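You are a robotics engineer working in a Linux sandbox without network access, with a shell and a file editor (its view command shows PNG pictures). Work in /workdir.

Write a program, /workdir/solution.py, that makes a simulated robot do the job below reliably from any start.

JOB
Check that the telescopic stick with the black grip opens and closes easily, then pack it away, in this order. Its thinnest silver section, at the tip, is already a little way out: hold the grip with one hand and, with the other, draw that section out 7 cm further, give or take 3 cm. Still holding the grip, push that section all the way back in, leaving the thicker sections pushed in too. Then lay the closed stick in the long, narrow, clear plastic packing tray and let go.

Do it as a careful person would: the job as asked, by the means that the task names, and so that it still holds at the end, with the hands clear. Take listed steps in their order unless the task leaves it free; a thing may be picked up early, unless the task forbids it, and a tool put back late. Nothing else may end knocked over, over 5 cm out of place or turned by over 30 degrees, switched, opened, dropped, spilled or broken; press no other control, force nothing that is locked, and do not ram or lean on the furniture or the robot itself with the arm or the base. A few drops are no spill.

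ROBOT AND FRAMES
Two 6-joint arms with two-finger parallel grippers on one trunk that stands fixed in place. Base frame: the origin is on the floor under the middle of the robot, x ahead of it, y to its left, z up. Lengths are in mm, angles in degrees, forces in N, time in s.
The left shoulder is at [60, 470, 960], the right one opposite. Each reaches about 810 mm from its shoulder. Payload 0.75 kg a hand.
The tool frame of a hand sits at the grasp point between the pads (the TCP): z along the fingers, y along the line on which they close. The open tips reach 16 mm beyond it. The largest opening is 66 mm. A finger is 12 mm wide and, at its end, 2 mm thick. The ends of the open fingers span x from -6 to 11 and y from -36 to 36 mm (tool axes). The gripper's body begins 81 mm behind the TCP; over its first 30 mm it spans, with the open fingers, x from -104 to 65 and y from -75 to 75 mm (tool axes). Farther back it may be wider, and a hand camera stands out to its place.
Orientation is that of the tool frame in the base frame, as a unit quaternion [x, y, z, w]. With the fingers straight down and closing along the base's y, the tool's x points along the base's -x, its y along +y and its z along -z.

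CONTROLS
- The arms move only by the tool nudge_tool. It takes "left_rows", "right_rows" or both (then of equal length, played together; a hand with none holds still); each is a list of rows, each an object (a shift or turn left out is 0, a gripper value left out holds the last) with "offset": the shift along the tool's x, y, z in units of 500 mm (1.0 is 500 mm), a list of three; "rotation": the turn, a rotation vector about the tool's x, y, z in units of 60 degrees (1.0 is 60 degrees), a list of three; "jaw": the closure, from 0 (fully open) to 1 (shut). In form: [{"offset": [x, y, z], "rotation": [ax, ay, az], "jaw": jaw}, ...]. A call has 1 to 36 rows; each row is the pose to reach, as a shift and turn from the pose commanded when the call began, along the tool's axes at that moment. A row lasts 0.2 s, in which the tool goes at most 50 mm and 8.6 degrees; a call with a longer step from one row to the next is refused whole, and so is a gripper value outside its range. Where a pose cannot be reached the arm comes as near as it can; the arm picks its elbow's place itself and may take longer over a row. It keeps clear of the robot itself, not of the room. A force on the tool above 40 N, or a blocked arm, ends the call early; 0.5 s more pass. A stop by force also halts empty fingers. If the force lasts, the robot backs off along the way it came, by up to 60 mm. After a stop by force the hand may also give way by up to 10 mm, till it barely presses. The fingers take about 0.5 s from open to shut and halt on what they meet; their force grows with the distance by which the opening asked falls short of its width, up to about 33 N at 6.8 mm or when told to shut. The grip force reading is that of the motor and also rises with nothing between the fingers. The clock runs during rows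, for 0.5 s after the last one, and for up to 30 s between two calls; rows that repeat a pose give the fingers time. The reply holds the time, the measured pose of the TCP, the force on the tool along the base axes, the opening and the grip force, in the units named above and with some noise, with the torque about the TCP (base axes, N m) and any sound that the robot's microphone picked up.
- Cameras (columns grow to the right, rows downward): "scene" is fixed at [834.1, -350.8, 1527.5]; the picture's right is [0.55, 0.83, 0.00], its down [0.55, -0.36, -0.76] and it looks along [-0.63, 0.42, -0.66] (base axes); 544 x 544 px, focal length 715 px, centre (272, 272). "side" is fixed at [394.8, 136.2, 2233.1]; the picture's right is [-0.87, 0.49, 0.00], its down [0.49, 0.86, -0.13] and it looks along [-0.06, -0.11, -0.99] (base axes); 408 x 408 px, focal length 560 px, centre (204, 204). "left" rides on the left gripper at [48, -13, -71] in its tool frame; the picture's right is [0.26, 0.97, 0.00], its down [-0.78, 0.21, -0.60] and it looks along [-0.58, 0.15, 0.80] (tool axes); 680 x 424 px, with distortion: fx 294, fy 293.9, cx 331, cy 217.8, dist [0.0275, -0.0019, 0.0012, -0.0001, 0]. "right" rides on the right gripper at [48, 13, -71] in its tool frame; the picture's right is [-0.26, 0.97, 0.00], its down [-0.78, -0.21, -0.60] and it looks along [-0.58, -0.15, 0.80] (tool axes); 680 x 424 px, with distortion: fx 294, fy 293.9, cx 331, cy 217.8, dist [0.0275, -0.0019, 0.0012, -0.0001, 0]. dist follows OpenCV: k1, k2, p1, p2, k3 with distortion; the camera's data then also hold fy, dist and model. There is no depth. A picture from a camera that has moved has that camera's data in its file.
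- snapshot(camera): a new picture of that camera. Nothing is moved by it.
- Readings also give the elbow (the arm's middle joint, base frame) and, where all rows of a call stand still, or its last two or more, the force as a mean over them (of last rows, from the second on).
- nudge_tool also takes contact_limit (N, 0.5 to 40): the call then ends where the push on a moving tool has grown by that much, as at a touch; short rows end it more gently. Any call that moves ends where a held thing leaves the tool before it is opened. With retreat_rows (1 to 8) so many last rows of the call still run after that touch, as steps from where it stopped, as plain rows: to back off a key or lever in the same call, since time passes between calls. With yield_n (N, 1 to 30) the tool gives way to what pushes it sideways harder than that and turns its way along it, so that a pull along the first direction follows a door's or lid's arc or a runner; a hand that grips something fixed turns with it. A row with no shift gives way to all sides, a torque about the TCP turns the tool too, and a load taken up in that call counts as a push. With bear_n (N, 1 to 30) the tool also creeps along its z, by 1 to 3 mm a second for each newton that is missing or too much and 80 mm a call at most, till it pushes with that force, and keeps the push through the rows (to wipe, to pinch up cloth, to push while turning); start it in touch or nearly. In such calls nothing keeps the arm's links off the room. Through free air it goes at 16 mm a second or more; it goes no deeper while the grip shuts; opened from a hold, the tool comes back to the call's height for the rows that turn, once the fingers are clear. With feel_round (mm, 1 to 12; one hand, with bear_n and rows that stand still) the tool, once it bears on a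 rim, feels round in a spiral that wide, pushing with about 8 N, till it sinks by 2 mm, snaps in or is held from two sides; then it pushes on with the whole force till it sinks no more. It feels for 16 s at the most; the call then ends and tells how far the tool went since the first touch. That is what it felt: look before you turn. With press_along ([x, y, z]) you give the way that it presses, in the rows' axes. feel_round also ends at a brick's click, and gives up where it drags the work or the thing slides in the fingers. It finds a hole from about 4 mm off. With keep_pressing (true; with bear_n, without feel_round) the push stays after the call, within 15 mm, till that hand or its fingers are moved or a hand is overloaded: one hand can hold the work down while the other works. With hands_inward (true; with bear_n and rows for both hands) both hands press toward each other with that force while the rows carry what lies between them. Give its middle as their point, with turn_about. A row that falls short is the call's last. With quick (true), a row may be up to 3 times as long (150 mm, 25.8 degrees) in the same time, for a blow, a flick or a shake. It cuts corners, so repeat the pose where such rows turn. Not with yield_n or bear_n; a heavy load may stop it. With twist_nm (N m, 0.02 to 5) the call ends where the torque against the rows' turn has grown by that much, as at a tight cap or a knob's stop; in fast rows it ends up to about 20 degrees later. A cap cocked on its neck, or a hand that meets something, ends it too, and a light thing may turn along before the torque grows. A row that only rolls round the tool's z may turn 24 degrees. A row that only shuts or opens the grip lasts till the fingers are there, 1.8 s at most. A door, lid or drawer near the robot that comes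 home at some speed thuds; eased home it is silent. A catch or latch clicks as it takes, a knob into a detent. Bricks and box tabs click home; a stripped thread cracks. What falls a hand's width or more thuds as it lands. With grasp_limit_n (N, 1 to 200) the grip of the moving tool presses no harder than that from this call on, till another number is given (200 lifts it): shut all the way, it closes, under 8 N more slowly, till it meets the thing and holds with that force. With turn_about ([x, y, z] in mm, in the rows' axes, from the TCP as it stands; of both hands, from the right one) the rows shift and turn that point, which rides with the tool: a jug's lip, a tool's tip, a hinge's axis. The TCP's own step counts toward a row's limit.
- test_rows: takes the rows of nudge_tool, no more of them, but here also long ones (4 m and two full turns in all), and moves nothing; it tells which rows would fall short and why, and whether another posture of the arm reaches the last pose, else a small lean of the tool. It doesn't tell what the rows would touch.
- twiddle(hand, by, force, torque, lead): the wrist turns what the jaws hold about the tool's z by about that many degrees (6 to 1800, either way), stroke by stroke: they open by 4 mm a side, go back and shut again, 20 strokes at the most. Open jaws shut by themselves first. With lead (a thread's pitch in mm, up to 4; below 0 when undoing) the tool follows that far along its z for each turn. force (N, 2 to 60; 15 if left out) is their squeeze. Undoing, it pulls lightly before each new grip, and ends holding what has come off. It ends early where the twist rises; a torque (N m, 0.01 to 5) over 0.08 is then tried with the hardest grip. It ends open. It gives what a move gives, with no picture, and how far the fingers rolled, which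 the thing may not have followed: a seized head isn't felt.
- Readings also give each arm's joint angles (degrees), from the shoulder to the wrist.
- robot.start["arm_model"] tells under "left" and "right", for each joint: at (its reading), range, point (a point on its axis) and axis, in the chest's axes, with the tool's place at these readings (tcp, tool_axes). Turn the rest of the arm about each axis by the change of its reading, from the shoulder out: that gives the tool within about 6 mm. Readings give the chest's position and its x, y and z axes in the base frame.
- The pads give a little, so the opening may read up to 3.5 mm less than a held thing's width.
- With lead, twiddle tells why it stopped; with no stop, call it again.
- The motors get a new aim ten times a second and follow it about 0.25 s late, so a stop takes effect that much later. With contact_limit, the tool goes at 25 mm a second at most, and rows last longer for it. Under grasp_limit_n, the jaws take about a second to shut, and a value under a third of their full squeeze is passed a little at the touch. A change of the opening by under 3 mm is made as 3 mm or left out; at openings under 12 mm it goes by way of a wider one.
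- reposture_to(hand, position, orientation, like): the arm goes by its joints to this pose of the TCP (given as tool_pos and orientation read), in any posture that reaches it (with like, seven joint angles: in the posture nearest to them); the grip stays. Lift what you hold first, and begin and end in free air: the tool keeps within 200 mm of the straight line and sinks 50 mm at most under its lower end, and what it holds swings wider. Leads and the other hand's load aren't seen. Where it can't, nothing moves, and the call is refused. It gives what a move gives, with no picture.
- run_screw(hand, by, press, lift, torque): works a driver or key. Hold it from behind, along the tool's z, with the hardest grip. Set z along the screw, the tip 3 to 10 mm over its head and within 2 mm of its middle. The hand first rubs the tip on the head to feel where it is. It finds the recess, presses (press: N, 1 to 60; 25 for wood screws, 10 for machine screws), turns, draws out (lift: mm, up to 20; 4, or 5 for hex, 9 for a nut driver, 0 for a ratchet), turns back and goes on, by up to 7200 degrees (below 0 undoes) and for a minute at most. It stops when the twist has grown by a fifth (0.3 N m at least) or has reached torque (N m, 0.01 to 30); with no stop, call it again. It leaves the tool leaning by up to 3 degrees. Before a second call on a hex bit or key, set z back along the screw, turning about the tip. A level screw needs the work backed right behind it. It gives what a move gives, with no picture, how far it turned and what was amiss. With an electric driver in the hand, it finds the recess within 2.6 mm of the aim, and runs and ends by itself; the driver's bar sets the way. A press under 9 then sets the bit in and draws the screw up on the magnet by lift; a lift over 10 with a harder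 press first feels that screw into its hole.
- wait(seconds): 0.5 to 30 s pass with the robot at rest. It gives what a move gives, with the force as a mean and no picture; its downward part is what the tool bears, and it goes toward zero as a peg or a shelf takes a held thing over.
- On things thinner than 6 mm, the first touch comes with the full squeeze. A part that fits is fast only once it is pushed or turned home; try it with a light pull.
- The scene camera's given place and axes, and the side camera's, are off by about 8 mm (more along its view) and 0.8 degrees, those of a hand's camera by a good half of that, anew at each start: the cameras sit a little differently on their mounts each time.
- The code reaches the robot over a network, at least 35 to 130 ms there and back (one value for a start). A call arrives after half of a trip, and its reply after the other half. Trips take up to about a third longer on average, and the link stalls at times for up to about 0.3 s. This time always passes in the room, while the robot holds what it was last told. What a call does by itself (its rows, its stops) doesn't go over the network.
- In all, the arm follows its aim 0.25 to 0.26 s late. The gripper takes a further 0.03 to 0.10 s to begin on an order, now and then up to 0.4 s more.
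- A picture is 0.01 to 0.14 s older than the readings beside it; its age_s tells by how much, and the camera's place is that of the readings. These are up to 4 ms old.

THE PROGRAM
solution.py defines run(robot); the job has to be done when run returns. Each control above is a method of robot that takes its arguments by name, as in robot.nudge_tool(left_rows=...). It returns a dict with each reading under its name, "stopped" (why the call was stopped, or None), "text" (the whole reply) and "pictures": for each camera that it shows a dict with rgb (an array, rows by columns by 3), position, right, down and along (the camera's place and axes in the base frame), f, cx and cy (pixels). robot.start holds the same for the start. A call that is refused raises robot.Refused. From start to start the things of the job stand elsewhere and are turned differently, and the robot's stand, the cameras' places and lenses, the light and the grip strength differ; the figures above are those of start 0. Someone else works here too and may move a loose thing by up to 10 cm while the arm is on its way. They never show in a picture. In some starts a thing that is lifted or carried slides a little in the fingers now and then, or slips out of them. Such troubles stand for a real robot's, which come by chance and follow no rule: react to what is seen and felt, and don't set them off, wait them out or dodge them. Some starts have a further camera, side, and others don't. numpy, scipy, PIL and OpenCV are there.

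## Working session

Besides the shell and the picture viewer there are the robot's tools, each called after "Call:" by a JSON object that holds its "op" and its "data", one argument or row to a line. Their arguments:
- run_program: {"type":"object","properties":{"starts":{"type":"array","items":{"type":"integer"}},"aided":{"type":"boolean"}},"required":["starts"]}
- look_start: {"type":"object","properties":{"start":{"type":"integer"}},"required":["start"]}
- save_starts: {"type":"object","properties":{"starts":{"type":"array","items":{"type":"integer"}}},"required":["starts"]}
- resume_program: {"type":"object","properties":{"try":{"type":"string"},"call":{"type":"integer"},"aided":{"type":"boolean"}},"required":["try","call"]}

Start 0 reads:
time_s: 0.0
left_tool_pos: [275.4, 83.8, 1130.7]
left_orientation: [0.003, 1.0, 0.005, -0.003]
left_ft_force: [0.7, -0.4, 1.4]
left_wrist_torque: [0.06, 0.02, 0.0]
left_gripper_width: 66.0
left_grasp_force: 0.2
left_joint angles: [60.8, 21.8, 0.0, 45.8, 0.2, 113.0, 60.4]
left_elbow: [141.1, 323.9, 1216.1]
right_tool_pos: [270.6, -105.2, 1131.1]
right_orientation: [-0.001, 1.0, -0.004, -0.003]
right_ft_force: [1.3, 0.2, -1.0]
right_wrist_torque: [-0.03, 0.02, 0.0]
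right_gripper_width: 66.0
right_grasp_force: 0.0
right_joint angles: [60.0, 16.0, 0.0, 54.8, 0.0, 109.8, 59.9]
right_elbow: [130.1, -349.0, 1231.9]
chest position: [0.2, 0.0, 959.9]
chest axes: [[1.0, 0.0, 0.0], [0.0, 1.0, 0.0], [0.0, 0.0, 1.0]]
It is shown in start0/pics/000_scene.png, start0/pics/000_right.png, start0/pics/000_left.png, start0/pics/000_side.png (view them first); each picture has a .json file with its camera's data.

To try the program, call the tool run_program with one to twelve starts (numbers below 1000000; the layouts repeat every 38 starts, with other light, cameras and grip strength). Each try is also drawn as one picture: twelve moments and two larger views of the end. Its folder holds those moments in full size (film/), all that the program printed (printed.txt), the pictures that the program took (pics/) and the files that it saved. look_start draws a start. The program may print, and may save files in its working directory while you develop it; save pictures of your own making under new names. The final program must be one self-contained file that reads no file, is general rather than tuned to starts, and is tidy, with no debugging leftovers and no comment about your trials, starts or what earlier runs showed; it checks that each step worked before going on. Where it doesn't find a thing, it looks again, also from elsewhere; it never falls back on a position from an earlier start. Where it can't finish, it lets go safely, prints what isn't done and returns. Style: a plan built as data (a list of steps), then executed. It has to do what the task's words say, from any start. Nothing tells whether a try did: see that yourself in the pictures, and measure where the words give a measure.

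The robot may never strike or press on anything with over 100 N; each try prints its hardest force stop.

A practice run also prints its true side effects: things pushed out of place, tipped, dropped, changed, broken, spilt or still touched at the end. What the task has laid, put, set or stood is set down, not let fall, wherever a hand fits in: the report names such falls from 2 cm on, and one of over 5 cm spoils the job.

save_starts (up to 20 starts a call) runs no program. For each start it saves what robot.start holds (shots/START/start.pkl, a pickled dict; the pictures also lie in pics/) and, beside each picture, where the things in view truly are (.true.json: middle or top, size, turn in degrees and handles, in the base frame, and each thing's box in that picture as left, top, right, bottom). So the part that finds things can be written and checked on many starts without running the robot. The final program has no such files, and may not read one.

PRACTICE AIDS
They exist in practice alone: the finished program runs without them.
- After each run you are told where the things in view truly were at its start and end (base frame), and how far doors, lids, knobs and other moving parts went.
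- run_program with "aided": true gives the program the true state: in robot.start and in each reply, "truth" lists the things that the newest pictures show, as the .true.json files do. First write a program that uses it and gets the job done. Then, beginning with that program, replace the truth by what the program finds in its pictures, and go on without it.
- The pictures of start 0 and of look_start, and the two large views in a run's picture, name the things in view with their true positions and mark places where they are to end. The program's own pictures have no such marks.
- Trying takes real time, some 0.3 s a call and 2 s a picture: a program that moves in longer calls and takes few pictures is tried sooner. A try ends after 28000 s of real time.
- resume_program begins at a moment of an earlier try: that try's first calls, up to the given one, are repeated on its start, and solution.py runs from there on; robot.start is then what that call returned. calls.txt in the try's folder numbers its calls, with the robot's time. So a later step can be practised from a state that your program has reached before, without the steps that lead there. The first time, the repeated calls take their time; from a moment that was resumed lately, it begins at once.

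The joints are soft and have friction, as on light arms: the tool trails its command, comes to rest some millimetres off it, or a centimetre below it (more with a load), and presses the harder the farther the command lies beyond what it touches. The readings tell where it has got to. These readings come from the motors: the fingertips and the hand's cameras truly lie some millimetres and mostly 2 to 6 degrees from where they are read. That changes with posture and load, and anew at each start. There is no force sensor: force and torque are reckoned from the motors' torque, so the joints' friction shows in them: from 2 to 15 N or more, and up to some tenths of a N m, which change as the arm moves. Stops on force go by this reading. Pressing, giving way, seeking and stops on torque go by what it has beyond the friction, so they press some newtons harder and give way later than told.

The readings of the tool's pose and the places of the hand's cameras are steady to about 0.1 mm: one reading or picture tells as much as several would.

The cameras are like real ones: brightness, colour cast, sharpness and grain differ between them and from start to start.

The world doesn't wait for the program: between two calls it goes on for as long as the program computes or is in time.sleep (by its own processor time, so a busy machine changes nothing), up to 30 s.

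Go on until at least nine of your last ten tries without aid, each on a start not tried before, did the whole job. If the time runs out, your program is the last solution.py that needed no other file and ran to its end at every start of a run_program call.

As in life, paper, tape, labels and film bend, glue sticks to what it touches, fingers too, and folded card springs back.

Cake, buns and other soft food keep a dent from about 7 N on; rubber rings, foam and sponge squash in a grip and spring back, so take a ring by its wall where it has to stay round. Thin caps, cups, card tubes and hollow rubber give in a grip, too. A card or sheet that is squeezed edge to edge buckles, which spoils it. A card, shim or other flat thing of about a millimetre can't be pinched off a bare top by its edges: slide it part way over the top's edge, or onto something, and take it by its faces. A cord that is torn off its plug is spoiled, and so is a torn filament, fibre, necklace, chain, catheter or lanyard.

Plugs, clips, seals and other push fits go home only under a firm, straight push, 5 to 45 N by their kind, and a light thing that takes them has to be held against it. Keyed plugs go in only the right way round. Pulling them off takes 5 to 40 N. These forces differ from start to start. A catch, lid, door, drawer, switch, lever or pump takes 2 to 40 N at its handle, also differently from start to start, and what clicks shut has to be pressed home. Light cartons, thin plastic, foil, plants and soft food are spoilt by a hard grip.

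```bash
cd /workdir && ls -laR . | head -50 && cat start0/pics/*.json; nproc; python3 -c "import cv2,scipy,numpy;print(cv2.__version__,scipy.__version__,numpy.__version__)"
```

```text
.:
total 16
drwxr-xr-x  4 agent agent 4096 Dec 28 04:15 .
drwxr-xr-x 22 root  root  4096 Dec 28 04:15 ..
drwxr-xr-x  2 agent agent 4096 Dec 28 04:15 pics
drwxr-xr-x  3 agent agent 4096 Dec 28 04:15 start0

./pics:
total 8
drwxr-xr-x 2 agent agent 4096 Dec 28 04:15 .
drwxr-xr-x 4 agent agent 4096 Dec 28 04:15 ..

./start0:
total 12
drwxr-xr-x 3 agent agent 4096 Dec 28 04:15 .
drwxr-xr-x 4 agent agent 4096 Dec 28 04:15 ..
drwxr-xr-x 2 agent agent 4096 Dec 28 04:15 pics

./start0/pics:
total 1436
drwxr-xr-x 2 agent agent   4096 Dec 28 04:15 .
drwxr-xr-x 3 agent agent   4096 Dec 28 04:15 ..
-rw-r--r-- 1 agent agent    274 Jan  1  1970 000_left.json
-rw-r--r-- 1 agent agent 415185 Jan  1  1970 000_left.png
-rw-r--r-- 1 agent agent    277 Jan  1  1970 000_right.json
-rw-r--r-- 1 agent agent 375424 Jan  1  1970 000_right.png
-rw-r--r-- 1 agent agent    195 Jan  1  1970 000_scene.json
-rw-r--r-- 1 agent agent 404936 Jan  1  1970 000_scene.png
-rw-r--r-- 1 agent agent    196 Jan  1  1970 000_side.json
-rw-r--r-- 1 agent agent 245235 Jan  1  1970 000_side.png
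{"position": [227.8, 70.5, 1201.6], "right": [-0.2498, 0.9683, 0.0094], "down": [0.7812, 0.1956, 0.5929], "along": [0.5723, 0.1554, -0.8053], "f": 294.0, "cx": 331.0, "cy": 217.8, "fy": 293.9, "dist": [0.0275, -0.0019, 0.0012, -0.0001, 0], "model": "radial", "age_s": 0.089}{"position": [223.2, -92.8, 1202.2], "right": [0.2546, 0.9671, -0.0101], "down": [0.7787, -0.1988, 0.5951], "along": [0.5734, -0.1592, -0.8036], "f": 294.0, "cx": 331.0, "cy": 217.8, "fy": 293.9, "dist": [0.0275, -0.0019, 0.0012, -0.0001, 0], "model": "radial", "age_s": 0.095}{"position": [834.1, -350.8, 1527.5], "right": [0.5506, 0.8348, 0.0], "down": [0.5473, -0.361, -0.7551], "along": [-0.6303, 0.4157, -0.6556], "f": 714.8, "cx": 272.0, "cy": 272.0, "age_s": 0.088}{"position": [394.8, 136.2, 2233.1], "right": [-0.8719, 0.4897, 0.0], "down": [0.4855, 0.8645, -0.1302], "along": [-0.0637, -0.1135, -0.9915], "f": 560.5, "cx": 204.0, "cy": 204.0, "age_s": 0.105}2
4.12.0 1.16.1 2.3.5
```

View /workdir/start0/pics/000_scene.png

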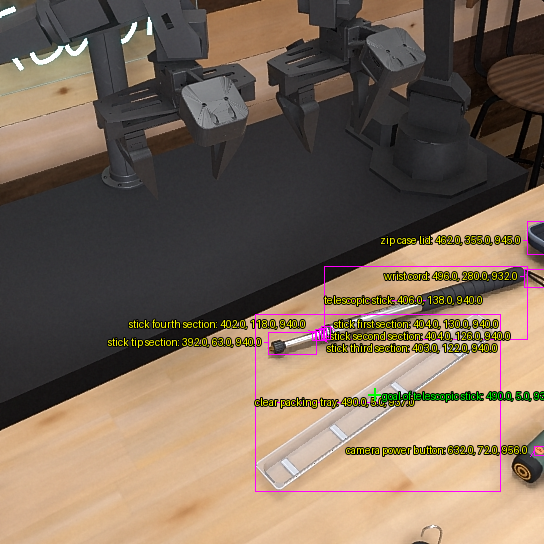

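View /workdir/start0/pics/000_right.png

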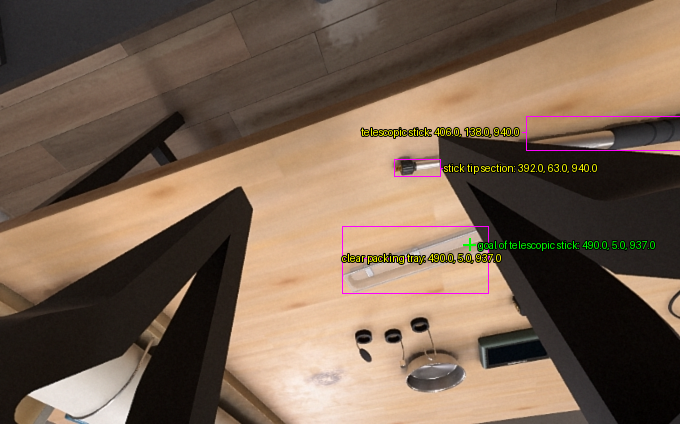

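View /workdir/start0/pics/000_left.png

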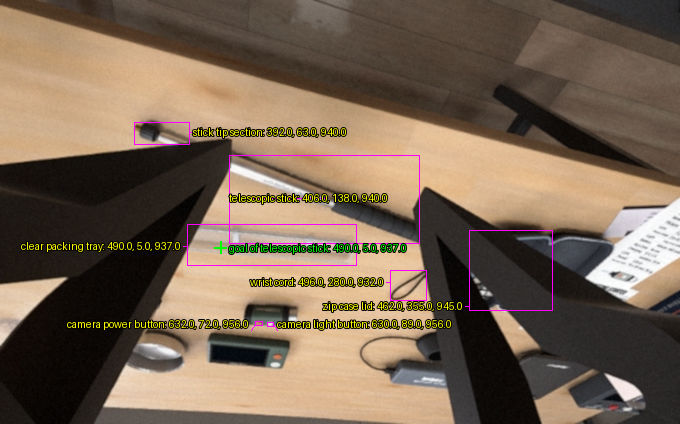

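View /workdir/start0/pics/000_side.png

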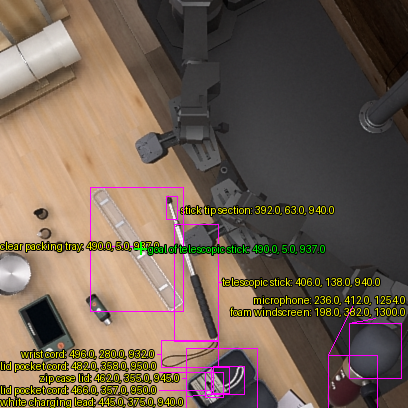

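Call:
{"op": "save_starts", "data": {
  "starts": [0,1,2,3,4,5,6,7,8,9,10,11,12,13,14,15,16,17,18,19]
}}

```text
shots/0: start.pkl, pics/000_scene.true.json, pics/000_right.true.json, pics/000_left.true.json, pics/000_side.true.json
shots/1: start.pkl, pics/000_scene.true.json, pics/000_right.true.json, pics/000_left.true.json, pics/000_side.true.json
shots/2: start.pkl, pics/000_scene.true.json, pics/000_right.true.json, pics/000_left.true.json, pics/000_side.true.json
start 3: the simulator could not run this start; take another
shots/4: start.pkl, pics/000_scene.true.json, pics/000_right.true.json, pics/000_left.true.json, pics/000_side.true.json
shots/5: start.pkl, pics/000_scene.true.json, pics/000_right.true.json, pics/000_left.true.json, pics/000_side.true.json
shots/6: start.pkl, pics/000_scene.true.json, pics/000_right.true.json, pics/000_left.true.json, pics/000_side.true.json
shots/7: start.pkl, pics/000_scene.true.json, pics/000_right.true.json, pics/000_left.true.json, pics/000_side.true.json
shots/8: start.pkl, pics/000_scene.true.json, pics/000_right.true.json, pics/000_left.true.json, pics/000_side.true.json
start 9: the simulator could not run this start; take another
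shots/10: start.pkl, pics/000_scene.true.json, pics/000_right.true.json, pics/000_left.true.json, pics/000_side.true.json
shots/11: start.pkl, pics/000_scene.true.json, pics/000_right.true.json, pics/000_left.true.json, pics/000_side.true.json
shots/12: start.pkl, pics/000_scene.true.json, pics/000_right.true.json, pics/000_left.true.json, pics/000_side.true.json
shots/13: start.pkl, pics/000_scene.true.json, pics/000_right.true.json, pics/000_left.true.json, pics/000_side.true.json
shots/14: start.pkl, pics/000_scene.true.json, pics/000_right.true.json, pics/000_left.true.json, pics/000_side.true.json
start 15: the simulator could not run this start; take another
shots/16: start.pkl, pics/000_scene.true.json, pics/000_right.true.json, pics/000_left.true.json, pics/000_side.true.json
shots/17: start.pkl, pics/000_scene.true.json, pics/000_right.true.json, pics/000_left.true.json, pics/000_side.true.json
start 18: the simulator could not run this start; take another
shots/19: start.pkl, pics/000_scene.true.json, pics/000_right.true.json, pics/000_left.true.json, pics/000_side.true.json
```

Call:
{"op": "save_starts", "data": {
  "starts": [20,21,22,23,24,25,26,27,28,29,30,31,32,33,34,35,36,37,38,39]
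}}

```text
shots/20: start.pkl, pics/000_scene.true.json, pics/000_right.true.json, pics/000_left.true.json, pics/000_side.true.json
shots/21: start.pkl, pics/000_scene.true.json, pics/000_right.true.json, pics/000_left.true.json, pics/000_side.true.json
shots/22: start.pkl, pics/000_scene.true.json, pics/000_right.true.json, pics/000_left.true.json, pics/000_side.true.json
shots/23: start.pkl, pics/000_scene.true.json, pics/000_right.true.json, pics/000_left.true.json, pics/000_side.true.json
shots/24: start.pkl, pics/000_scene.true.json, pics/000_right.true.json, pics/000_left.true.json, pics/000_side.true.json
shots/25: start.pkl, pics/000_scene.true.json, pics/000_right.true.json, pics/000_left.true.json, pics/000_side.true.json
shots/26: start.pkl, pics/000_scene.true.json, pics/000_right.true.json, pics/000_left.true.json, pics/000_side.true.json
start 27: the simulator could not run this start; take another
shots/28: start.pkl, pics/000_scene.true.json, pics/000_right.true.json, pics/000_left.true.json, pics/000_side.true.json
shots/29: start.pkl, pics/000_scene.true.json, pics/000_right.true.json, pics/000_left.true.json, pics/000_side.true.json
shots/30: start.pkl, pics/000_scene.true.json, pics/000_right.true.json, pics/000_left.true.json, pics/000_side.true.json
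shots/31: start.pkl, pics/000_scene.true.json, pics/000_right.true.json, pics/000_left.true.json, pics/000_side.true.json
shots/32: start.pkl, pics/000_scene.true.json, pics/000_right.true.json, pics/000_left.true.json, pics/000_side.true.json
shots/33: start.pkl, pics/000_scene.true.json, pics/000_right.true.json, pics/000_left.true.json, pics/000_side.true.json
shots/34: start.pkl, pics/000_scene.true.json, pics/000_right.true.json, pics/000_left.true.json, pics/000_side.true.json
shots/35: start.pkl, pics/000_scene.true.json, pics/000_right.true.json, pics/000_left.true.json, pics/000_side.true.json
shots/36: start.pkl, pics/000_scene.true.json, pics/000_right.true.json, pics/000_left.true.json, pics/000_side.true.json
shots/37: start.pkl, pics/000_scene.true.json, pics/000_right.true.json, pics/000_left.true.json, pics/000_side.true.json
start 38: the simulator could not run this start; take another
shots/39: start.pkl, pics/000_scene.true.json, pics/000_right.true.json, pics/000_left.true.json, pics/000_side.true.json
```

```bash
cd /workdir && ls shots/0 shots/0/pics && cat shots/0/pics/000_scene.true.json && echo && cat shots/0/pics/000_side.true.json && python3 -c "
import pickle
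s=pickle.load(open('shots/0/start.pkl','rb'))
for k,v in s.items():
    if k=='pictures':
        for c,p in v.items(): print(c,{a:(b.shape if a=='rgb' else b) for a,b in p.items()})
    else: print(k,':',v)
"
```

```text
shots/0:
pics
start.pkl

shots/0/pics:
000_left.json
000_left.png
000_left.true.json
000_right.json
000_right.png
000_right.true.json
000_scene.json
000_scene.png
000_scene.true.json
000_side.json
000_side.png
000_side.true.json
{"time_s": 0.0, "things": [{"name": "telescopic stick", "centre": [406.0, 138.0, 940.0], "size": [20.0, 20.0, 272.0], "yaw": -79.0, "tilt": 90, "foot_top_z": [930.0, 950.0], "handles": [[418.0, 198.0, 940.0]], "box": [324, 266, 527, 339]}, {"name": "stick tip section", "centre": [392.0, 63.0, 940.0], "handles": [[369.0, -55.0, 940.0]], "moves": "slides", "axis": [-0.19, -0.98, 0.0], "now": 35.0, "shut_open": [0.0, 218.0], "box": [268, 332, 316, 354]}, {"name": "clear packing tray", "centre": [490.0, 5.0, 937.0], "size": [330.0, 36.0, 15.0], "yaw": -84.0, "tilt": 0, "foot_top_z": [930.0, 944.0], "box": [255, 314, 500, 491]}, {"name": "stick fourth section", "centre": [402.0, 118.0, 940.0], "handles": [[378.0, -8.0, 940.0]], "moves": "slides", "axis": [-0.19, -0.98, 0.0], "now": 0.0, "shut_open": [0.0, 218.0], "box": [312, 331, 319, 340]}, {"name": "stick third section", "centre": [403.0, 122.0, 940.0], "handles": [[379.0, -4.0, 940.0]], "moves": "slides", "axis": [-0.19, -0.98, 0.0], "now": 0.0, "shut_open": [0.0, 218.0], "box": [315, 329, 323, 340]}, {"name": "stick second section", "centre": [404.0, 126.0, 940.0], "handles": [[379.0, 0.0, 940.0]], "moves": "slides", "axis": [-0.19, -0.98, 0.0], "now": 0.0, "shut_open": [0.0, 218.0], "box": [319, 328, 326, 340]}, {"name": "stick first section", "centre": [404.0, 130.0, 940.0],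 "handles": [[380.0, 4.0, 940.0]], "moves": "slides", "axis": [-0.19, -0.98, 0.0], "now": 0.0, "shut_open": [0.0, 218.0], "box": [321, 326, 330, 339]}, {"name": "foam windscreen", "centre": [198.0, 382.0, 1300.0], "size": [74.0, 70.0, 82.0], "yaw": 72.0, "tilt": 46, "foot_top_z": [1236.0, 1363.0]}, {"name": "microphone", "centre": [236.0, 412.0, 1254.0], "handles": [[260.0, 430.0, 1225.0]], "moves": "turns", "axis": [0.24, 0.72, 0.65], "pivot": [229.0, 406.0, 1262.0], "now": 0.0, "shut_open": [0.0, 25.0]}, {"name": "wrist cord", "centre": [496.0, 280.0, 932.0], "corners": [[430.0, 278.0, 940.0], [565.0, 262.0, 932.0], [563.0, 270.0, 932.0], [435.0, 290.0, 933.0]], "top_z": 940.0, "box": [524, 269, 544, 287]}, {"name": "zip case lid", "centre": [462.0, 355.0, 945.0], "handles": [[466.0, 317.0, 964.0]], "moves": "turns", "axis": [1.0, 0.09, 0.0], "pivot": [458.0, 400.0, 949.0], "now": 167.3, "shut_open": [0.0, 178.0], "box": [527, 221, 544, 254]}, {"name": "lid pocket cord", "centre": [466.0, 357.0, 950.0], "corners": [[463.0, 393.0, 946.0], [470.0, 321.0, 955.0], [470.0, 321.0, 955.0], [463.0, 393.0, 946.0]], "top_z": 955.0}, {"name": "white charging lead", "centre": [445.0, 375.0, 940.0], "corners": [[411.0, 368.0, 940.0], [409.0, 357.0, 943.0], [490.0, 370.0, 944.0], [483.0, 384.0, 941.0]], "top_z": 944.0}, {"name": "lid pocket cord", "centre": [482.0, 358.0, 950.0], "corners": [[479.0, 394.0, 946.0], [485.0, 322.0, 955.0], [485.0, 322.0, 955.0], [479.0, 394.0, 946.0]], "top_z": 955.0}, {"name": "camera light button", "centre": [630.0, 89.0, 956.0], "handles": [[630.0, 89.0, 957.0]], "moves": "slides", "axis": [0.0, 0.0, -1.0], "now": -0.0, "shut_open": [0.0, 2.0]}, {"name": "camera power button", "centre": [632.0, 72.0, 956.0], "handles": [[632.0, 72.0, 957.0]], "moves":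 "slides", "axis": [0.0, 0.0, -1.0], "now": -0.0, "shut_open": [0.0, 2.0], "box": [534, 446, 544, 455]}]}
{"time_s": 0.0, "things": [{"name": "telescopic stick", "centre": [406.0, 138.0, 940.0], "size": [20.0, 20.0, 272.0], "yaw": -79.0, "tilt": 90, "foot_top_z": [930.0, 950.0], "handles": [[418.0, 198.0, 940.0]], "box": [174, 224, 218, 341]}, {"name": "stick tip section", "centre": [392.0, 63.0, 940.0], "handles": [[369.0, -55.0, 940.0]], "moves": "slides", "axis": [-0.19, -0.98, 0.0], "now": 35.0, "shut_open": [0.0, 218.0], "box": [166, 196, 177, 219]}, {"name": "clear packing tray", "centre": [490.0, 5.0, 937.0], "size": [330.0, 36.0, 15.0], "yaw": -84.0, "tilt": 0, "foot_top_z": [930.0, 944.0], "box": [90, 187, 183, 311]}, {"name": "stick fourth section", "centre": [402.0, 118.0, 940.0], "handles": [[378.0, -8.0, 940.0]], "moves": "slides", "axis": [-0.19, -0.98, 0.0], "now": 0.0, "shut_open": [0.0, 218.0]}, {"name": "stick third section", "centre": [403.0, 122.0, 940.0], "handles": [[379.0, -4.0, 940.0]], "moves": "slides", "axis": [-0.19, -0.98, 0.0], "now": 0.0, "shut_open": [0.0, 218.0]}, {"name": "stick second section", "centre": [404.0, 126.0, 940.0], "handles": [[379.0, 0.0, 940.0]], "moves": "slides", "axis": [-0.19, -0.98, 0.0], "now": 0.0, "shut_open": [0.0, 218.0]}, {"name": "stick first section", "centre": [404.0, 130.0, 940.0], "handles": [[380.0, 4.0, 940.0]], "moves": "slides", "axis": [-0.19, -0.98, 0.0], "now": 0.0, "shut_open": [0.0, 218.0]}, {"name": "foam windscreen", "centre": [198.0, 382.0, 1300.0], "size": [74.0, 70.0, 82.0], "yaw": 72.0, "tilt": 46, "foot_top_z": [1236.0, 1363.0], "box": [349, 323, 401, 378]}, {"name": "microphone", "centre": [236.0, 412.0, 1254.0], "handles": [[260.0, 430.0, 1225.0]], "moves": "turns", "axis": [0.24, 0.72, 0.65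], "pivot": [229.0, 406.0, 1262.0], "now": 0.0, "shut_open": [0.0, 25.0], "box": [328, 355, 377, 408]}, {"name": "wrist cord", "centre": [496.0, 280.0, 932.0], "corners": [[430.0, 278.0, 940.0], [565.0, 262.0, 932.0], [563.0, 270.0, 932.0], [435.0, 290.0, 933.0]], "top_z": 940.0, "box": [161, 340, 218, 367]}, {"name": "zip case lid", "centre": [462.0, 355.0, 945.0], "handles": [[466.0, 317.0, 964.0]], "moves": "turns", "axis": [1.0, 0.09, 0.0], "pivot": [458.0, 400.0, 949.0], "now": 167.3, "shut_open": [0.0, 178.0], "box": [186, 348, 257, 408]}, {"name": "lid pocket cord", "centre": [466.0, 357.0, 950.0], "corners": [[463.0, 393.0, 946.0], [470.0, 321.0, 955.0], [470.0, 321.0, 955.0], [463.0, 393.0, 946.0]], "top_z": 955.0, "box": [211, 367, 229, 393]}, {"name": "white charging lead", "centre": [445.0, 375.0, 940.0], "corners": [[411.0, 368.0, 940.0], [409.0, 357.0, 943.0], [490.0, 370.0, 944.0], [483.0, 384.0, 941.0]], "top_z": 944.0, "box": [213, 366, 244, 394]}, {"name": "lid pocket cord", "centre": [482.0, 358.0, 950.0], "corners": [[479.0, 394.0, 946.0], [485.0, 322.0, 955.0], [485.0, 322.0, 955.0], [479.0, 394.0, 946.0]], "top_z": 955.0, "box": [205, 372, 223, 397]}, {"name": "camera light button", "centre": [630.0, 89.0, 956.0], "handles": [[630.0, 89.0, 957.0]], "moves": "slides", "axis": [0.0, 0.0, -1.0], "now": -0.0, "shut_open": [0.0, 2.0]}, {"name": "camera power button", "centre": [632.0, 72.0, 956.0], "handles": [[632.0, 72.0, 957.0]], "moves": "slides", "axis": [0.0, 0.0, -1.0], "now": -0.0, "shut_open": [0.0, 2.0]}]}stopped : None
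text : time_s: 0.0
left_tool_pos: [275.4, 83.8, 1130.7]
left_orientation: [0.003, 1.0, 0.005, -0.003]
left_ft_force: [0.7, -0.4, 1.4]
left_wrist_torque: [0.06, 0.02, 0.0]
left_gripper_width: 66.0
left_grasp_force: 0.2
left_joint angles: [60.8, 21.8, 0.0, 45.8, 0.2, 113.0, 60.4]
left_elbow: [141.1, 323.9, 1216.1]
right_tool_pos: [270.6, -105.2, 1131.1]
right_orientation: [-0.001, 1.0, -0.004, -0.003]
right_ft_force: [1.3, 0.2, -1.0]
right_wrist_torque: [-0.03, 0.02, 0.0]
right_gripper_width: 66.0
right_grasp_force: 0.0
right_joint angles: [60.0, 16.0, 0.0, 54.8, 0.0, 109.8, 59.9]
right_elbow: [130.1, -349.0, 1231.9]
chest position: [0.2, 0.0, 959.9]
chest axes: [[1.0, 0.0, 0.0], [0.0, 1.0, 0.0], [0.0, 0.0, 1.0]]
time_s : 0.0
left_tool_pos : [275.4, 83.8, 1130.7]
left_orientation : [0.003, 1.0, 0.005, -0.003]
left_ft_force : [0.7, -0.4, 1.4]
left_wrist_torque : [0.06, 0.02, 0.0]
left_gripper_width : 66.0
left_grasp_force : 0.2
left_joint angles : [60.8, 21.8, 0.0, 45.8, 0.2, 113.0, 60.4]
left_elbow : [141.1, 323.9, 1216.1]
right_tool_pos : [270.6, -105.2, 1131.1]
right_orientation : [-0.001, 1.0, -0.004, -0.003]
right_ft_force : [1.3, 0.2, -1.0]
right_wrist_torque : [-0.03, 0.02, 0.0]
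right_gripper_width : 66.0
right_grasp_force : 0.0
right_joint angles : [60.0, 16.0, 0.0, 54.8, 0.0, 109.8, 59.9]
right_elbow : [130.1, -349.0, 1231.9]
chest position : [0.2, 0.0, 959.9]
chest axes : [[1.0, 0.0, 0.0], [0.0, 1.0, 0.0], [0.0, 0.0, 1.0]]
scene {'position': array([ 834.1, -350.8, 1527.5]), 'right': array([0.5506, 0.8348, 0.    ]), 'down': array([ 0.5473, -0.361 , -0.7551]), 'along': array([-0.6303,  0.4157, -0.6556]), 'f': 714.8, 'cx': 272.0, 'cy': 272.0, 'age_s': 0.088, 'rgb': (544, 544, 3)}
right {'position': array([ 223.2,  -92.8, 1202.2]), 'right': array([ 0.2546,  0.9671, -0.0101]), 'down': array([ 0.7787, -0.1988,  0.5951]), 'along': array([ 0.5734, -0.1592, -0.8036]), 'f': 294.0, 'cx': 331.0, 'cy': 217.8, 'fy': 293.9, 'dist': array([ 0.0275, -0.0019,  0.0012, -0.0001,  0.    ]), 'model': 'radial', 'age_s': 0.095, 'rgb': (424, 680, 3)}
left {'position': array([ 227.8,   70.5, 1201.6]), 'right': array([-0.2498,  0.9683,  0.0094]), 'down': array([0.7812, 0.1956, 0.5929]), 'along': array([ 0.5723,  0.1554, -0.8053]), 'f': 294.0, 'cx': 331.0, 'cy': 217.8, 'fy': 293.9, 'dist': array([ 0.0275, -0.0019,  0.0012, -0.0001,  0.    ]), 'model': 'radial', 'age_s': 0.089, 'rgb': (424, 680, 3)}
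side {'position': array([ 394.8,  136.2, 2233.1]), 'right': array([-0.8719,  0.4897,  0.    ]), 'down': array([ 0.4855,  0.8645, -0.1302]), 'along': array([-0.0637, -0.1135, -0.9915]), 'f': 560.5, 'cx': 204.0, 'cy': 204.0, 'age_s': 0.105, 'rgb': (408, 408, 3)}
arm_model : {'left': {'at': [60.77, 21.84, 0.0, 45.81, 0.2, 113.01, 60.43], 'range': [[-175.0, 175.0], [-104.0, 70.0], [0.0, 0.0], [2.0, 178.0], [-175.0, 175.0], [-105.0, 126.0], [-175.0, 175.0]], 'point': [[60.0, 470.0, -48.1], [60.0, 470.0, 0.0], [60.0, 470.0, 0.0], [141.5, 324.4, 256.3], [231.8, 162.9, 332.4], [277.0, 82.2, 370.4], [276.1, 83.1, 265.7]], 'axis': [[0.0, 0.0, -1.0], [0.8727, 0.4883, 0.0], [0.0, 0.0, 0.0], [0.8727, 0.4883, 0.0], [-0.4517, 0.8071, -0.3802], [0.8733, 0.4872, -0.0032], [0.0084, -0.0085, 0.9999]], 'slides': [False, False, False, False, False, False, False], 'tcp': [275.4, 83.9, 170.7], 'tool_axes': [[-1.0, 0.0065, 0.0077], [0.0065, 0.9999, 0.0084], [-0.0076, 0.0085, -0.9999]]}, 'right': {'at': [60.0, 16.01, 0.0, 54.77, 0.03, 109.81, 59.9], 'range': [[-175.0, 175.0], [-104.0, 70.0], [0.0, 0.0], [2.0, 178.0], [-175.0, 175.0], [-105.0, 126.0], [-175.0, 175.0]], 'point': [[60.0, -470.0, -48.0], [60.0, -470.0, 0.0], [60.0, -470.0, 0.0], [130.0, -348.8, 271.9], [224.4, -185.2, 337.7], [271.6, -103.4, 370.7], [271.0, -104.3, 265.9]], 'axis': [[0.0, 0.0, 1.0], [-0.866, 0.5, 0.0], [0.0, 0.0, 0.0], [-0.866, 0.5, 0.0], [0.4721, 0.8178, 0.3291], [-0.8661, 0.4998, 0.0006], [-0.0057, -0.0087, -0.9999]], 'slides': [False, False, False, False, False, False, False], 'tcp': [270.6, -105.2, 170.9], 'tool_axes': [[-1.0, -0.0012, 0.0049], [-0.0013, 1.0, -0.0087], [-0.0049, -0.0087, -1.0]]}}
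```

```bash
cd /workdir && cat > dump.py <<'E'
import pickle,json,glob,os,numpy as np
for s in sorted(int(d) for d in os.listdir('shots')):
    st=pickle.load(open(f'shots/{s}/start.pkl','rb'))
    T={}
    for f in glob.glob(f'shots/{s}/pics/*.true.json'):
        for t in json.load(open(f))['things']: T[t['name']]=t
    a=T.get('telescopic stick');b=T.get('stick tip section');c=T.get('clear packing tray')
    print(s,'stick',a and (a['centre'],a['size'],a['yaw'],a['handles']),'tip',b and (b['handles'],b['now'],b['shut_open']),'tray',c and (c['centre'],c['size'],c['yaw'],c['foot_top_z']), list(st['pictures']))
    print('    L',st['left_tool_pos'],'R',st['right_tool_pos'],st['chest position'],st['arm_model']['left']['point'][1], 'scene',st['pictures']['scene']['position'],st['pictures']['scene']['f'],st['pictures']['scene']['rgb'].shape, st['pictures']['left']['f'],st['pictures']['left']['rgb'].shape)
E
python3 dump.py
python3 - <<'E'
from PIL import Image, ImageDraw
import os
ss=sorted(int(d) for d in os.listdir('/workdir/shots'))
for cam,sz,n in (('scene',400,4),('side',400,4)):
  for k in range(0,len(ss),12):
    im=Image.new('RGB',(sz*n,sz*3))
    for i,s in enumerate(ss[k:k+12]):
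        p=f'/workdir/shots/{s}/pics/000_{cam}.png'
        if not os.path.exists(p): continue
        a=Image.open(p).resize((sz,sz)); ImageDraw.Draw(a).text((3,3),str(s),fill=(255,255,0))
        im.paste(a,((i%n)*sz,(i//n)*sz))
    im.save(f'/tmp/m_{cam}_{k//12}.png')
E
```

```text
0 stick ([406.0, 138.0, 940.0], [20.0, 20.0, 272.0], -79.0, [[418.0, 198.0, 940.0]]) tip ([[369.0, -55.0, 940.0]], 35.0, [0.0, 218.0]) tray ([490.0, 5.0, 937.0], [330.0, 36.0, 15.0], -84.0, [930.0, 944.0]) ['scene', 'right', 'left', 'side']
    L [275.4, 83.8, 1130.7] R [270.6, -105.2, 1131.1] [0.2, 0.0, 959.9] [60.0, 470.0, 0.0] scene [ 834.1 -350.8 1527.5] 714.8 (544, 544, 3) 294.0 (424, 680, 3)
1 stick ([406.0, 188.0, 940.0], [20.0, 20.0, 272.0], -79.0, [[418.0, 248.0, 940.0]]) tip ([[369.0, -5.0, 940.0]], 35.0, [0.0, 218.0]) tray ([551.0, -32.0, 937.0], [330.0, 36.0, 15.0], 96.0, [930.0, 944.0]) ['scene', 'right', 'left', 'side']
    L [248.9, 149.1, 1131.5] R [280.7, -74.3, 1130.0] [0.1, -0.1, 960.0] [60.0, 470.0, 0.0] scene [ 906.4  553.  2021.2] 747.3 (544, 544, 3) 294.0 (424, 680, 3)
2 stick ([456.0, 88.0, 940.0], [20.0, 20.0, 272.0], -79.0, [[468.0, 148.0, 940.0]]) tip ([[419.0, -105.0, 940.0]], 35.0, [0.0, 218.0]) tray ([612.0, -89.0, 937.0], [330.0, 36.0, 15.0], -92.0, [930.0, 944.0]) ['scene', 'right', 'left', 'side']
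    L [275.6, 85.0, 1130.9] R [259.6, -130.2, 1130.6] [-0.0, 0.0, 960.0] [60.0, 470.0, 0.0] scene [ 987.2  731.4 1776.4] 747.3 (544, 544, 3) 294.0 (424, 680, 3)
4 stick ([456.0, 188.0, 940.0], [20.0, 20.0, 272.0], -79.0, [[468.0, 248.0, 940.0]]) tip ([[419.0, -5.0, 940.0]], 35.0, [0.0, 218.0]) tray ([626.0, 66.0, 937.0], [330.0, 36.0, 15.0], 91.0, [930.0, 944.0]) ['scene', 'right', 'left', 'side']
    L [303.6, 182.0, 1131.5] R [273.7, -96.8, 1130.7] [0.0, 0.0, 960.1] [60.0, 470.0, 0.0] scene [ 838.9 -341.3 1601.8] 630.8 (544, 544, 3) 294.0 (424, 680, 3)
5 stick ([456.0, 188.0, 940.0], [20.0, 20.0, 272.0], -79.0, [[468.0, 248.0, 940.0]]) tip ([[419.0, -5.0, 940.0]], 35.0, [0.0, 218.0]) tray ([605.0, 62.0, 937.0], [330.0, 36.0, 15.0], -92.0, [930.0, 944.0]) ['scene', 'right', 'left', 'side']
    L [298.0, 191.0, 1131.4] R [282.0, -69.0, 1130.6] [-0.0, 0.2, 960.0] [60.0, 470.0, 0.0] scene [ 779.9 -340.7 1635.5] 631.6 (544, 544, 3) 294.0 (424, 680, 3)
6 stick ([456.0, 238.0, 940.0], [20.0, 20.0, 272.0], -79.0, [[468.0, 298.0, 940.0]]) tip ([[419.0, 45.0, 940.0]], 35.0, [0.0, 218.0]) tray ([571.0, 9.0, 937.0], [330.0, 36.0, 15.0], 90.0, [930.0, 944.0]) ['scene', 'right', 'left', 'side']
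    L [283.1, 214.0, 1131.5] R [282.0, -68.9, 1129.8] [-0.0, 0.2, 960.2] [60.0, 470.0, 0.0] scene [ 650.5  573.3 1719.7] 680.9 (544, 544, 3) 294.0 (424, 680, 3)
7 stick ([456.0, 238.0, 940.0], [20.0, 20.0, 272.0], -79.0, [[468.0, 298.0, 940.0]]) tip ([[419.0, 45.0, 940.0]], 35.0, [0.0, 218.0]) tray ([588.0, 54.0, 937.0], [330.0, 36.0, 15.0], -77.0, [930.0, 944.0]) ['scene', 'right', 'left', 'side']
    L [306.3, 178.8, 1130.6] R [279.6, -79.1, 1129.9] [-0.1, -0.0, 960.0] [60.0, 470.0, 0.0] scene [ 808.3  385.5 1768.2] 741.3 (544, 544, 3) 294.0 (424, 680, 3)
8 stick ([456.0, 189.0, 940.0], [20.0, 20.0, 272.0], -79.0, [[468.0, 249.0, 940.0]]) tip ([[419.0, -5.0, 940.0]], 35.0, [0.0, 218.0]) tray ([542.0, 72.0, 937.0], [330.0, 36.0, 15.0], 89.0, [930.0, 944.0]) ['scene', 'right', 'left', 'side']
    L [303.2, 182.9, 1131.3] R [283.5, -61.7, 1130.1] [-0.0, 0.0, 960.1] [60.0, 470.0, 0.0] scene [ 903.2  177.9 1641. ] 747.3 (544, 544, 3) 294.0 (424, 680, 3)
10 stick ([456.0, 188.0, 940.0], [20.0, 20.0, 272.0], -79.0, [[468.0, 248.0, 940.0]]) tip ([[419.0, -5.0, 940.0]], 35.0, [0.0, 218.0]) tray ([610.0, 137.0, 937.0], [330.0, 36.0, 15.0], 92.0, [930.0, 944.0]) ['scene', 'right', 'left', 'side']
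    L [232.3, 677.6, 1124.1] R [284.9, -57.2, 1129.7] [0.1, 0.1, 960.3] [60.0, 470.0, 0.0] scene [ 525.3  810.2 1833.3] 599.9 (544, 544, 3) 294.0 (424, 680, 3)
11 stick ([456.0, 89.0, 940.0], [20.0, 20.0, 272.0], -79.0, [[468.0, 149.0, 940.0]]) tip ([[419.0, -105.0, 940.0]], 35.0, [0.0, 218.0]) tray ([572.0, -47.0, 937.0], [330.0, 36.0, 15.0], 75.0, [930.0, 944.0]) ['scene', 'right', 'left', 'side']
    L [272.5, 95.7, 1130.6] R [264.0, -120.1, 1157.1] [-0.0, -0.0, 959.9] [60.0, 470.0, 0.0] scene [ 652.9  537.1 1646.7] 715.4 (544, 544, 3) 294.0 (424, 680, 3)
12 stick ([406.0, 138.0, 940.0], [20.0, 20.0, 272.0], -79.0, [[418.0, 198.0, 940.0]]) tip ([[369.0, -55.0, 940.0]], 35.0, [0.0, 218.0]) tray ([566.0, -14.0, 937.0], [330.0, 36.0, 15.0], 87.0, [930.0, 944.0]) ['scene', 'right', 'left', 'side']
    L [396.0, 131.5, 1129.5] R [269.0, -109.4, 1130.5] [-0.1, -0.1, 960.0] [60.0, 470.0, 0.0] scene [ 941.7 -761.7 1688.5] 747.3 (544, 544, 3) 294.0 (424, 680, 3)
13 stick ([456.0, 189.0, 940.0], [20.0, 20.0, 272.0], -79.0, [[468.0, 249.0, 940.0]]) tip ([[419.0, -5.0, 940.0]], 35.0, [0.0, 218.0]) tray ([591.0, 129.0, 937.0], [330.0, 36.0, 15.0], -82.0, [930.0, 944.0]) ['scene', 'right', 'left', 'side']
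    L [260.5, 128.1, 1131.4] R [285.6, -54.1, 1129.7] [-0.0, -0.2, 960.0] [60.0, 470.0, 0.0] scene [ 832.1  341.5 1696.9] 663.9 (544, 544, 3) 294.0 (424, 680, 3)
14 stick ([456.0, 188.0, 940.0], [20.0, 20.0, 272.0], -79.0, [[468.0, 248.0, 940.0]]) tip ([[419.0, -5.0, 940.0]], 35.0, [0.0, 218.0]) tray ([602.0, 126.0, 937.0], [330.0, 36.0, 15.0], -96.0, [930.0, 944.0]) ['scene', 'right', 'left', 'side']
    L [295.0, 196.7, 1131.5] R [283.7, -62.3, 1130.0] [-0.1, 0.0, 960.0] [60.0, 470.0, 0.0] scene [ 588.8  584.7 1679.6] 652.9 (544, 544, 3) 294.0 (424, 680, 3)
16 stick ([456.0, 188.0, 940.0], [20.0, 20.0, 272.0], -79.0, [[468.0, 248.0, 940.0]]) tip ([[419.0, -5.0, 940.0]], 35.0, [0.0, 218.0]) tray ([579.0, 66.0, 937.0], [330.0, 36.0, 15.0], 100.0, [930.0, 944.0]) ['scene', 'right', 'left', 'side']
    L [261.4, 126.8, 1131.1] R [282.1, -68.8, 1130.0] [0.0, -0.0, 960.0] [60.0, 470.0, 0.0] scene [ 867.9  378.3 1675.9] 719.2 (544, 544, 3) 294.0 (424, 680, 3)
17 stick ([506.0, 238.0, 940.0], [20.0, 20.0, 272.0], -79.0, [[518.0, 298.0, 940.0]]) tip ([[469.0, 45.0, 940.0]], 35.0, [0.0, 218.0]) tray ([609.0, 78.0, 937.0], [330.0, 36.0, 15.0], -94.0, [930.0, 944.0]) ['scene', 'right', 'left', 'side']
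    L [279.5, 218.2, 1131.7] R [287.0, -50.2, 1129.7] [0.0, -0.1, 960.1] [60.0, 470.0, 0.0] scene [ 928.3  572.6 2037.9] 747.3 (544, 544, 3) 294.0 (424, 680, 3)
19 stick ([456.0, 138.0, 940.0], [20.0, 20.0, 272.0], -79.0, [[468.0, 198.0, 940.0]]) tip ([[419.0, -55.0, 940.0]], 35.0, [0.0, 218.0]) tray ([598.0, 50.0, 937.0], [330.0, 36.0, 15.0], 92.0, [930.0, 944.0]) ['scene', 'right', 'left', 'side']
    L [253.1, 650.9, 1130.3] R [272.6, -98.9, 1130.9] [0.0, -0.0, 959.9] [60.0, 470.0, 0.0] scene [ 985.6  609.1 1696.6] 470.0 (544, 544, 3) 294.0 (424, 680, 3)
20 stick ([456.0, 138.0, 940.0], [20.0, 20.0, 272.0], -79.0, [[468.0, 198.0, 940.0]]) tip ([[419.0, -55.0, 940.0]], 35.0, [0.0, 218.0]) tray ([602.0, 43.0, 937.0], [330.0, 36.0, 15.0], 87.0, [930.0, 944.0]) ['scene', 'right', 'left', 'side']
    L [260.5, 127.0, 1131.1] R [263.8, -120.9, 1130.7] [0.1, -0.2, 960.0] [60.0, 470.0, 0.0] scene [ 571.1  488.9 1741.1] 702.5 (544, 544, 3) 294.0 (424, 680, 3)
21 stick ([456.0, 188.0, 940.0], [20.0, 20.0, 272.0], -79.0, [[468.0, 248.0, 940.0]]) tip ([[419.0, -5.0, 940.0]], 35.0, [0.0, 218.0]) tray ([556.0, 51.0, 937.0], [330.0, 36.0, 15.0], -82.0, [930.0, 944.0]) ['scene', 'right', 'left', 'side']
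    L [236.8, 668.4, 1131.5] R [279.9, -76.2, 1129.9] [-0.2, -0.2, 959.9] [60.0, 470.0, 0.0] scene [1060.   485.8 1679.3] 479.2 (544, 544, 3) 294.0 (424, 680, 3)
22 stick ([506.0, 238.0, 940.0], [20.0, 20.0, 272.0], -79.0, [[518.0, 298.0, 940.0]]) tip ([[469.0, 45.0, 940.0]], 35.0, [0.0, 218.0]) tray ([653.0, 127.0, 937.0], [330.0, 36.0, 15.0], -85.0, [930.0, 944.0]) ['scene', 'right', 'left', 'side']
    L [288.7, 205.9, 1131.0] R [282.3, -68.6, 1129.7] [0.1, -0.1, 959.9] [60.0, 470.0, 0.0] scene [ 815.5  618.9 1608.6] 732.4 (544, 544, 3) 294.0 (424, 680, 3)
23 stick ([456.0, 139.0, 940.0], [20.0, 20.0, 272.0], -79.0, [[468.0, 199.0, 940.0]]) tip ([[419.0, -55.0, 940.0]], 35.0, [0.0, 218.0]) tray ([565.0, -11.0, 937.0], [330.0, 36.0, 15.0], 93.0, [930.0, 944.0]) ['scene', 'right', 'left', 'side']
    L [269.3, 110.1, 1131.1] R [260.0, -127.6, 1130.5] [-0.0, -0.0, 959.8] [60.0, 470.0, 0.0] scene [1221.1  137.1 1866.3] 747.3 (544, 544, 3) 294.0 (424, 680, 3)
24 stick ([456.0, 88.0, 940.0], [20.0, 20.0, 272.0], -79.0, [[468.0, 148.0, 940.0]]) tip ([[419.0, -105.0, 940.0]], 35.0, [0.0, 218.0]) tray ([534.0, 26.0, 937.0], [330.0, 36.0, 15.0], 93.0, [930.0, 944.0]) ['scene', 'right', 'left', 'side']
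    L [276.2, 91.0, 1130.5] R [300.2, -188.0, 1131.2] [0.1, 0.1, 959.7] [60.0, 470.0, 0.0] scene [ 819.9  306.4 1613.2] 667.8 (544, 544, 3) 294.0 (424, 680, 3)
25 stick ([456.0, 138.0, 940.0], [20.0, 20.0, 272.0], -79.0, [[468.0, 198.0, 940.0]]) tip ([[419.0, -55.0, 940.0]], 35.0, [0.0, 218.0]) tray ([588.0, 27.0, 937.0], [330.0, 36.0, 15.0], -105.0, [930.0, 944.0]) ['scene', 'right', 'left', 'side']
    L [260.2, 129.1, 1159.5] R [276.4, -88.3, 1130.1] [0.2, -0.1, 960.1] [60.0, 470.0, 0.0] scene [1255.3  485.  1753.2] 747.3 (544, 544, 3) 294.0 (424, 680, 3)
26 stick ([506.0, 188.0, 940.0], [20.0, 20.0, 272.0], -79.0, [[518.0, 248.0, 940.0]]) tip ([[469.0, -5.0, 940.0]], 35.0, [0.0, 218.0]) tray ([641.0, 14.0, 937.0], [330.0, 36.0, 15.0], 86.0, [930.0, 944.0]) ['scene', 'right', 'left', 'side']
    L [242.0, 663.3, 1150.5] R [277.0, -85.2, 1130.1] [0.1, 0.1, 960.0] [60.0, 470.0, 0.0] scene [ 559.5 1027.7 1623.1] 644.2 (544, 544, 3) 294.0 (424, 680, 3)
28 stick ([356.0, 188.0, 940.0], [20.0, 20.0, 272.0], -79.0, [[368.0, 248.0, 940.0]]) tip ([[319.0, -5.0, 940.0]], 35.0, [0.0, 218.0]) tray ([482.0, 135.0, 937.0], [330.0, 36.0, 15.0], -96.0, [930.0, 944.0]) ['scene', 'right', 'left', 'side']
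    L [227.3, 640.9, 1037.1] R [276.0, -88.8, 1130.8] [-0.0, 0.1, 960.0] [60.0, 470.0, 0.0] scene [ 972.1  400.8 1666.2] 546.9 (544, 544, 3) 294.0 (424, 680, 3)
29 stick ([506.0, 188.0, 940.0], [20.0, 20.0, 272.0], -79.0, [[518.0, 248.0, 940.0]]) tip ([[469.0, -5.0, 940.0]], 35.0, [0.0, 218.0]) tray ([672.0, 69.0, 937.0], [330.0, 36.0, 15.0], 90.0, [930.0, 944.0]) ['scene', 'right', 'left', 'side']
    L [307.4, 176.9, 1130.8] R [281.4, -71.4, 1129.8] [0.1, -0.0, 960.0] [60.0, 470.0, 0.0] scene [ 502.2 -393.4 1720.7] 565.1 (544, 544, 3) 294.0 (424, 680, 3)
30 stick ([456.0, 88.0, 940.0], [20.0, 20.0, 272.0], -79.0, [[468.0, 148.0, 940.0]]) tip ([[419.0, -105.0, 940.0]], 35.0, [0.0, 218.0]) tray ([584.0, 20.0, 937.0], [330.0, 36.0, 15.0], -88.0, [930.0, 944.0]) ['scene', 'right', 'left', 'side']
    L [276.7, 89.7, 1130.1] R [298.0, -191.2, 1131.3] [-0.1, 0.0, 960.0] [60.0, 470.0, 0.0] scene [ 791.4  363.9 1650.9] 640.8 (544, 544, 3) 294.0 (424, 680, 3)
31 stick ([456.0, 138.0, 940.0], [20.0, 20.0, 272.0], -79.0, [[468.0, 198.0, 940.0]]) tip ([[419.0, -55.0, 940.0]], 35.0, [0.0, 218.0]) tray ([593.0, -70.0, 937.0], [330.0, 36.0, 15.0], 103.0, [930.0, 944.0]) ['scene', 'right', 'left', 'side']
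    L [265.1, 119.4, 1131.0] R [271.2, -102.8, 1130.4] [-0.1, 0.0, 960.1] [60.0, 470.0, 0.0] scene [1082.8  115.  1567.3] 663.6 (544, 544, 3) 294.0 (424, 680, 3)
32 stick ([456.0, 138.0, 940.0], [20.0, 20.0, 272.0], -79.0, [[468.0, 198.0, 940.0]]) tip ([[419.0, -55.0, 940.0]], 35.0, [0.0, 218.0]) tray ([579.0, 5.0, 937.0], [330.0, 36.0, 15.0], -78.0, [930.0, 944.0]) ['scene', 'right', 'left', 'side']
    L [265.5, 116.9, 1130.9] R [260.7, -127.8, 1131.3] [0.2, -0.1, 960.0] [60.0, 470.0, 0.0] scene [ 794.9 -364.3 1655.7] 682.7 (544, 544, 3) 294.0 (424, 680, 3)
33 stick ([506.0, 238.0, 940.0], [20.0, 20.0, 272.0], -79.0, [[518.0, 298.0, 940.0]]) tip ([[469.0, 45.0, 940.0]], 35.0, [0.0, 218.0]) tray ([638.0, 58.0, 937.0], [330.0, 36.0, 15.0], -86.0, [930.0, 944.0]) ['scene', 'right', 'left', 'side']
    L [288.9, 205.4, 1132.0] R [285.9, -50.4, 1129.7] [0.1, -0.0, 959.8] [60.0, 470.0, 0.0] scene [1077.8  236.7 1592.8] 697.1 (544, 544, 3) 294.0 (424, 680, 3)
34 stick ([456.0, 138.0, 940.0], [20.0, 20.0, 272.0], -79.0, [[468.0, 198.0, 940.0]]) tip ([[419.0, -55.0, 940.0]], 35.0, [0.0, 218.0]) tray ([558.0, 78.0, 937.0], [330.0, 36.0, 15.0], 85.0, [930.0, 944.0]) ['scene', 'right', 'left', 'side']
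    L [269.7, 107.1, 1130.8] R [274.9, -93.4, 1131.0] [0.1, 0.2, 960.0] [60.0, 470.0, 0.0] scene [ 684.4  465.4 1660.3] 636.4 (544, 544, 3) 294.0 (424, 680, 3)
35 stick ([406.0, 238.0, 940.0], [20.0, 20.0, 272.0], -79.0, [[418.0, 298.0, 940.0]]) tip ([[369.0, 45.0, 940.0]], 35.0, [0.0, 218.0]) tray ([510.0, 156.0, 937.0], [330.0, 36.0, 15.0], -77.0, [930.0, 944.0]) ['scene', 'right', 'left', 'side']
    L [290.2, 204.1, 1131.0] R [300.3, -470.5, 1158.0] [-0.0, 0.0, 960.1] [60.0, 470.0, 0.0] scene [1021.9   -7.9 1678. ] 488.5 (544, 544, 3) 294.0 (424, 680, 3)
36 stick ([456.0, 89.0, 940.0], [20.0, 20.0, 272.0], -79.0, [[468.0, 149.0, 940.0]]) tip ([[419.0, -105.0, 940.0]], 35.0, [0.0, 218.0]) tray ([602.0, 15.0, 937.0], [330.0, 36.0, 15.0], 96.0, [930.0, 944.0]) ['scene', 'right', 'left', 'side']
    L [283.0, 59.5, 1130.0] R [265.6, -117.0, 1131.3] [0.1, -0.1, 960.0] [60.0, 470.0, 0.0] scene [1043.2  655.2 1784.1] 747.3 (544, 544, 3) 294.0 (424, 680, 3)
37 stick ([456.0, 189.0, 940.0], [20.0, 20.0, 272.0], -79.0, [[468.0, 249.0, 940.0]]) tip ([[419.0, -5.0, 940.0]], 35.0, [0.0, 218.0]) tray ([575.0, 42.0, 937.0], [330.0, 36.0, 15.0], 94.0, [930.0, 944.0]) ['scene', 'right', 'left', 'side']
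    L [296.5, 193.9, 1131.8] R [281.0, -73.2, 1129.9] [0.1, 0.1, 960.1] [60.0, 470.0, 0.0] scene [ 945.7   -8.4 1656. ] 708.8 (544, 544, 3) 294.0 (424, 680, 3)
39 stick ([406.0, 189.0, 940.0], [20.0, 20.0, 272.0], -79.0, [[418.0, 249.0, 940.0]]) tip ([[369.0, -5.0, 940.0]], 35.0, [0.0, 218.0]) tray ([551.0, -32.0, 937.0], [330.0, 36.0, 15.0], 96.0, [930.0, 944.0]) ['scene', 'right', 'left', 'side']
    L [271.4, 102.5, 1130.8] R [268.6, -109.6, 1155.4] [0.0, -0.0, 960.0] [60.0, 470.0, 0.0] scene [ 783.6  366.3 1742.5] 685.9 (544, 544, 3) 294.0 (424, 680, 3)
```

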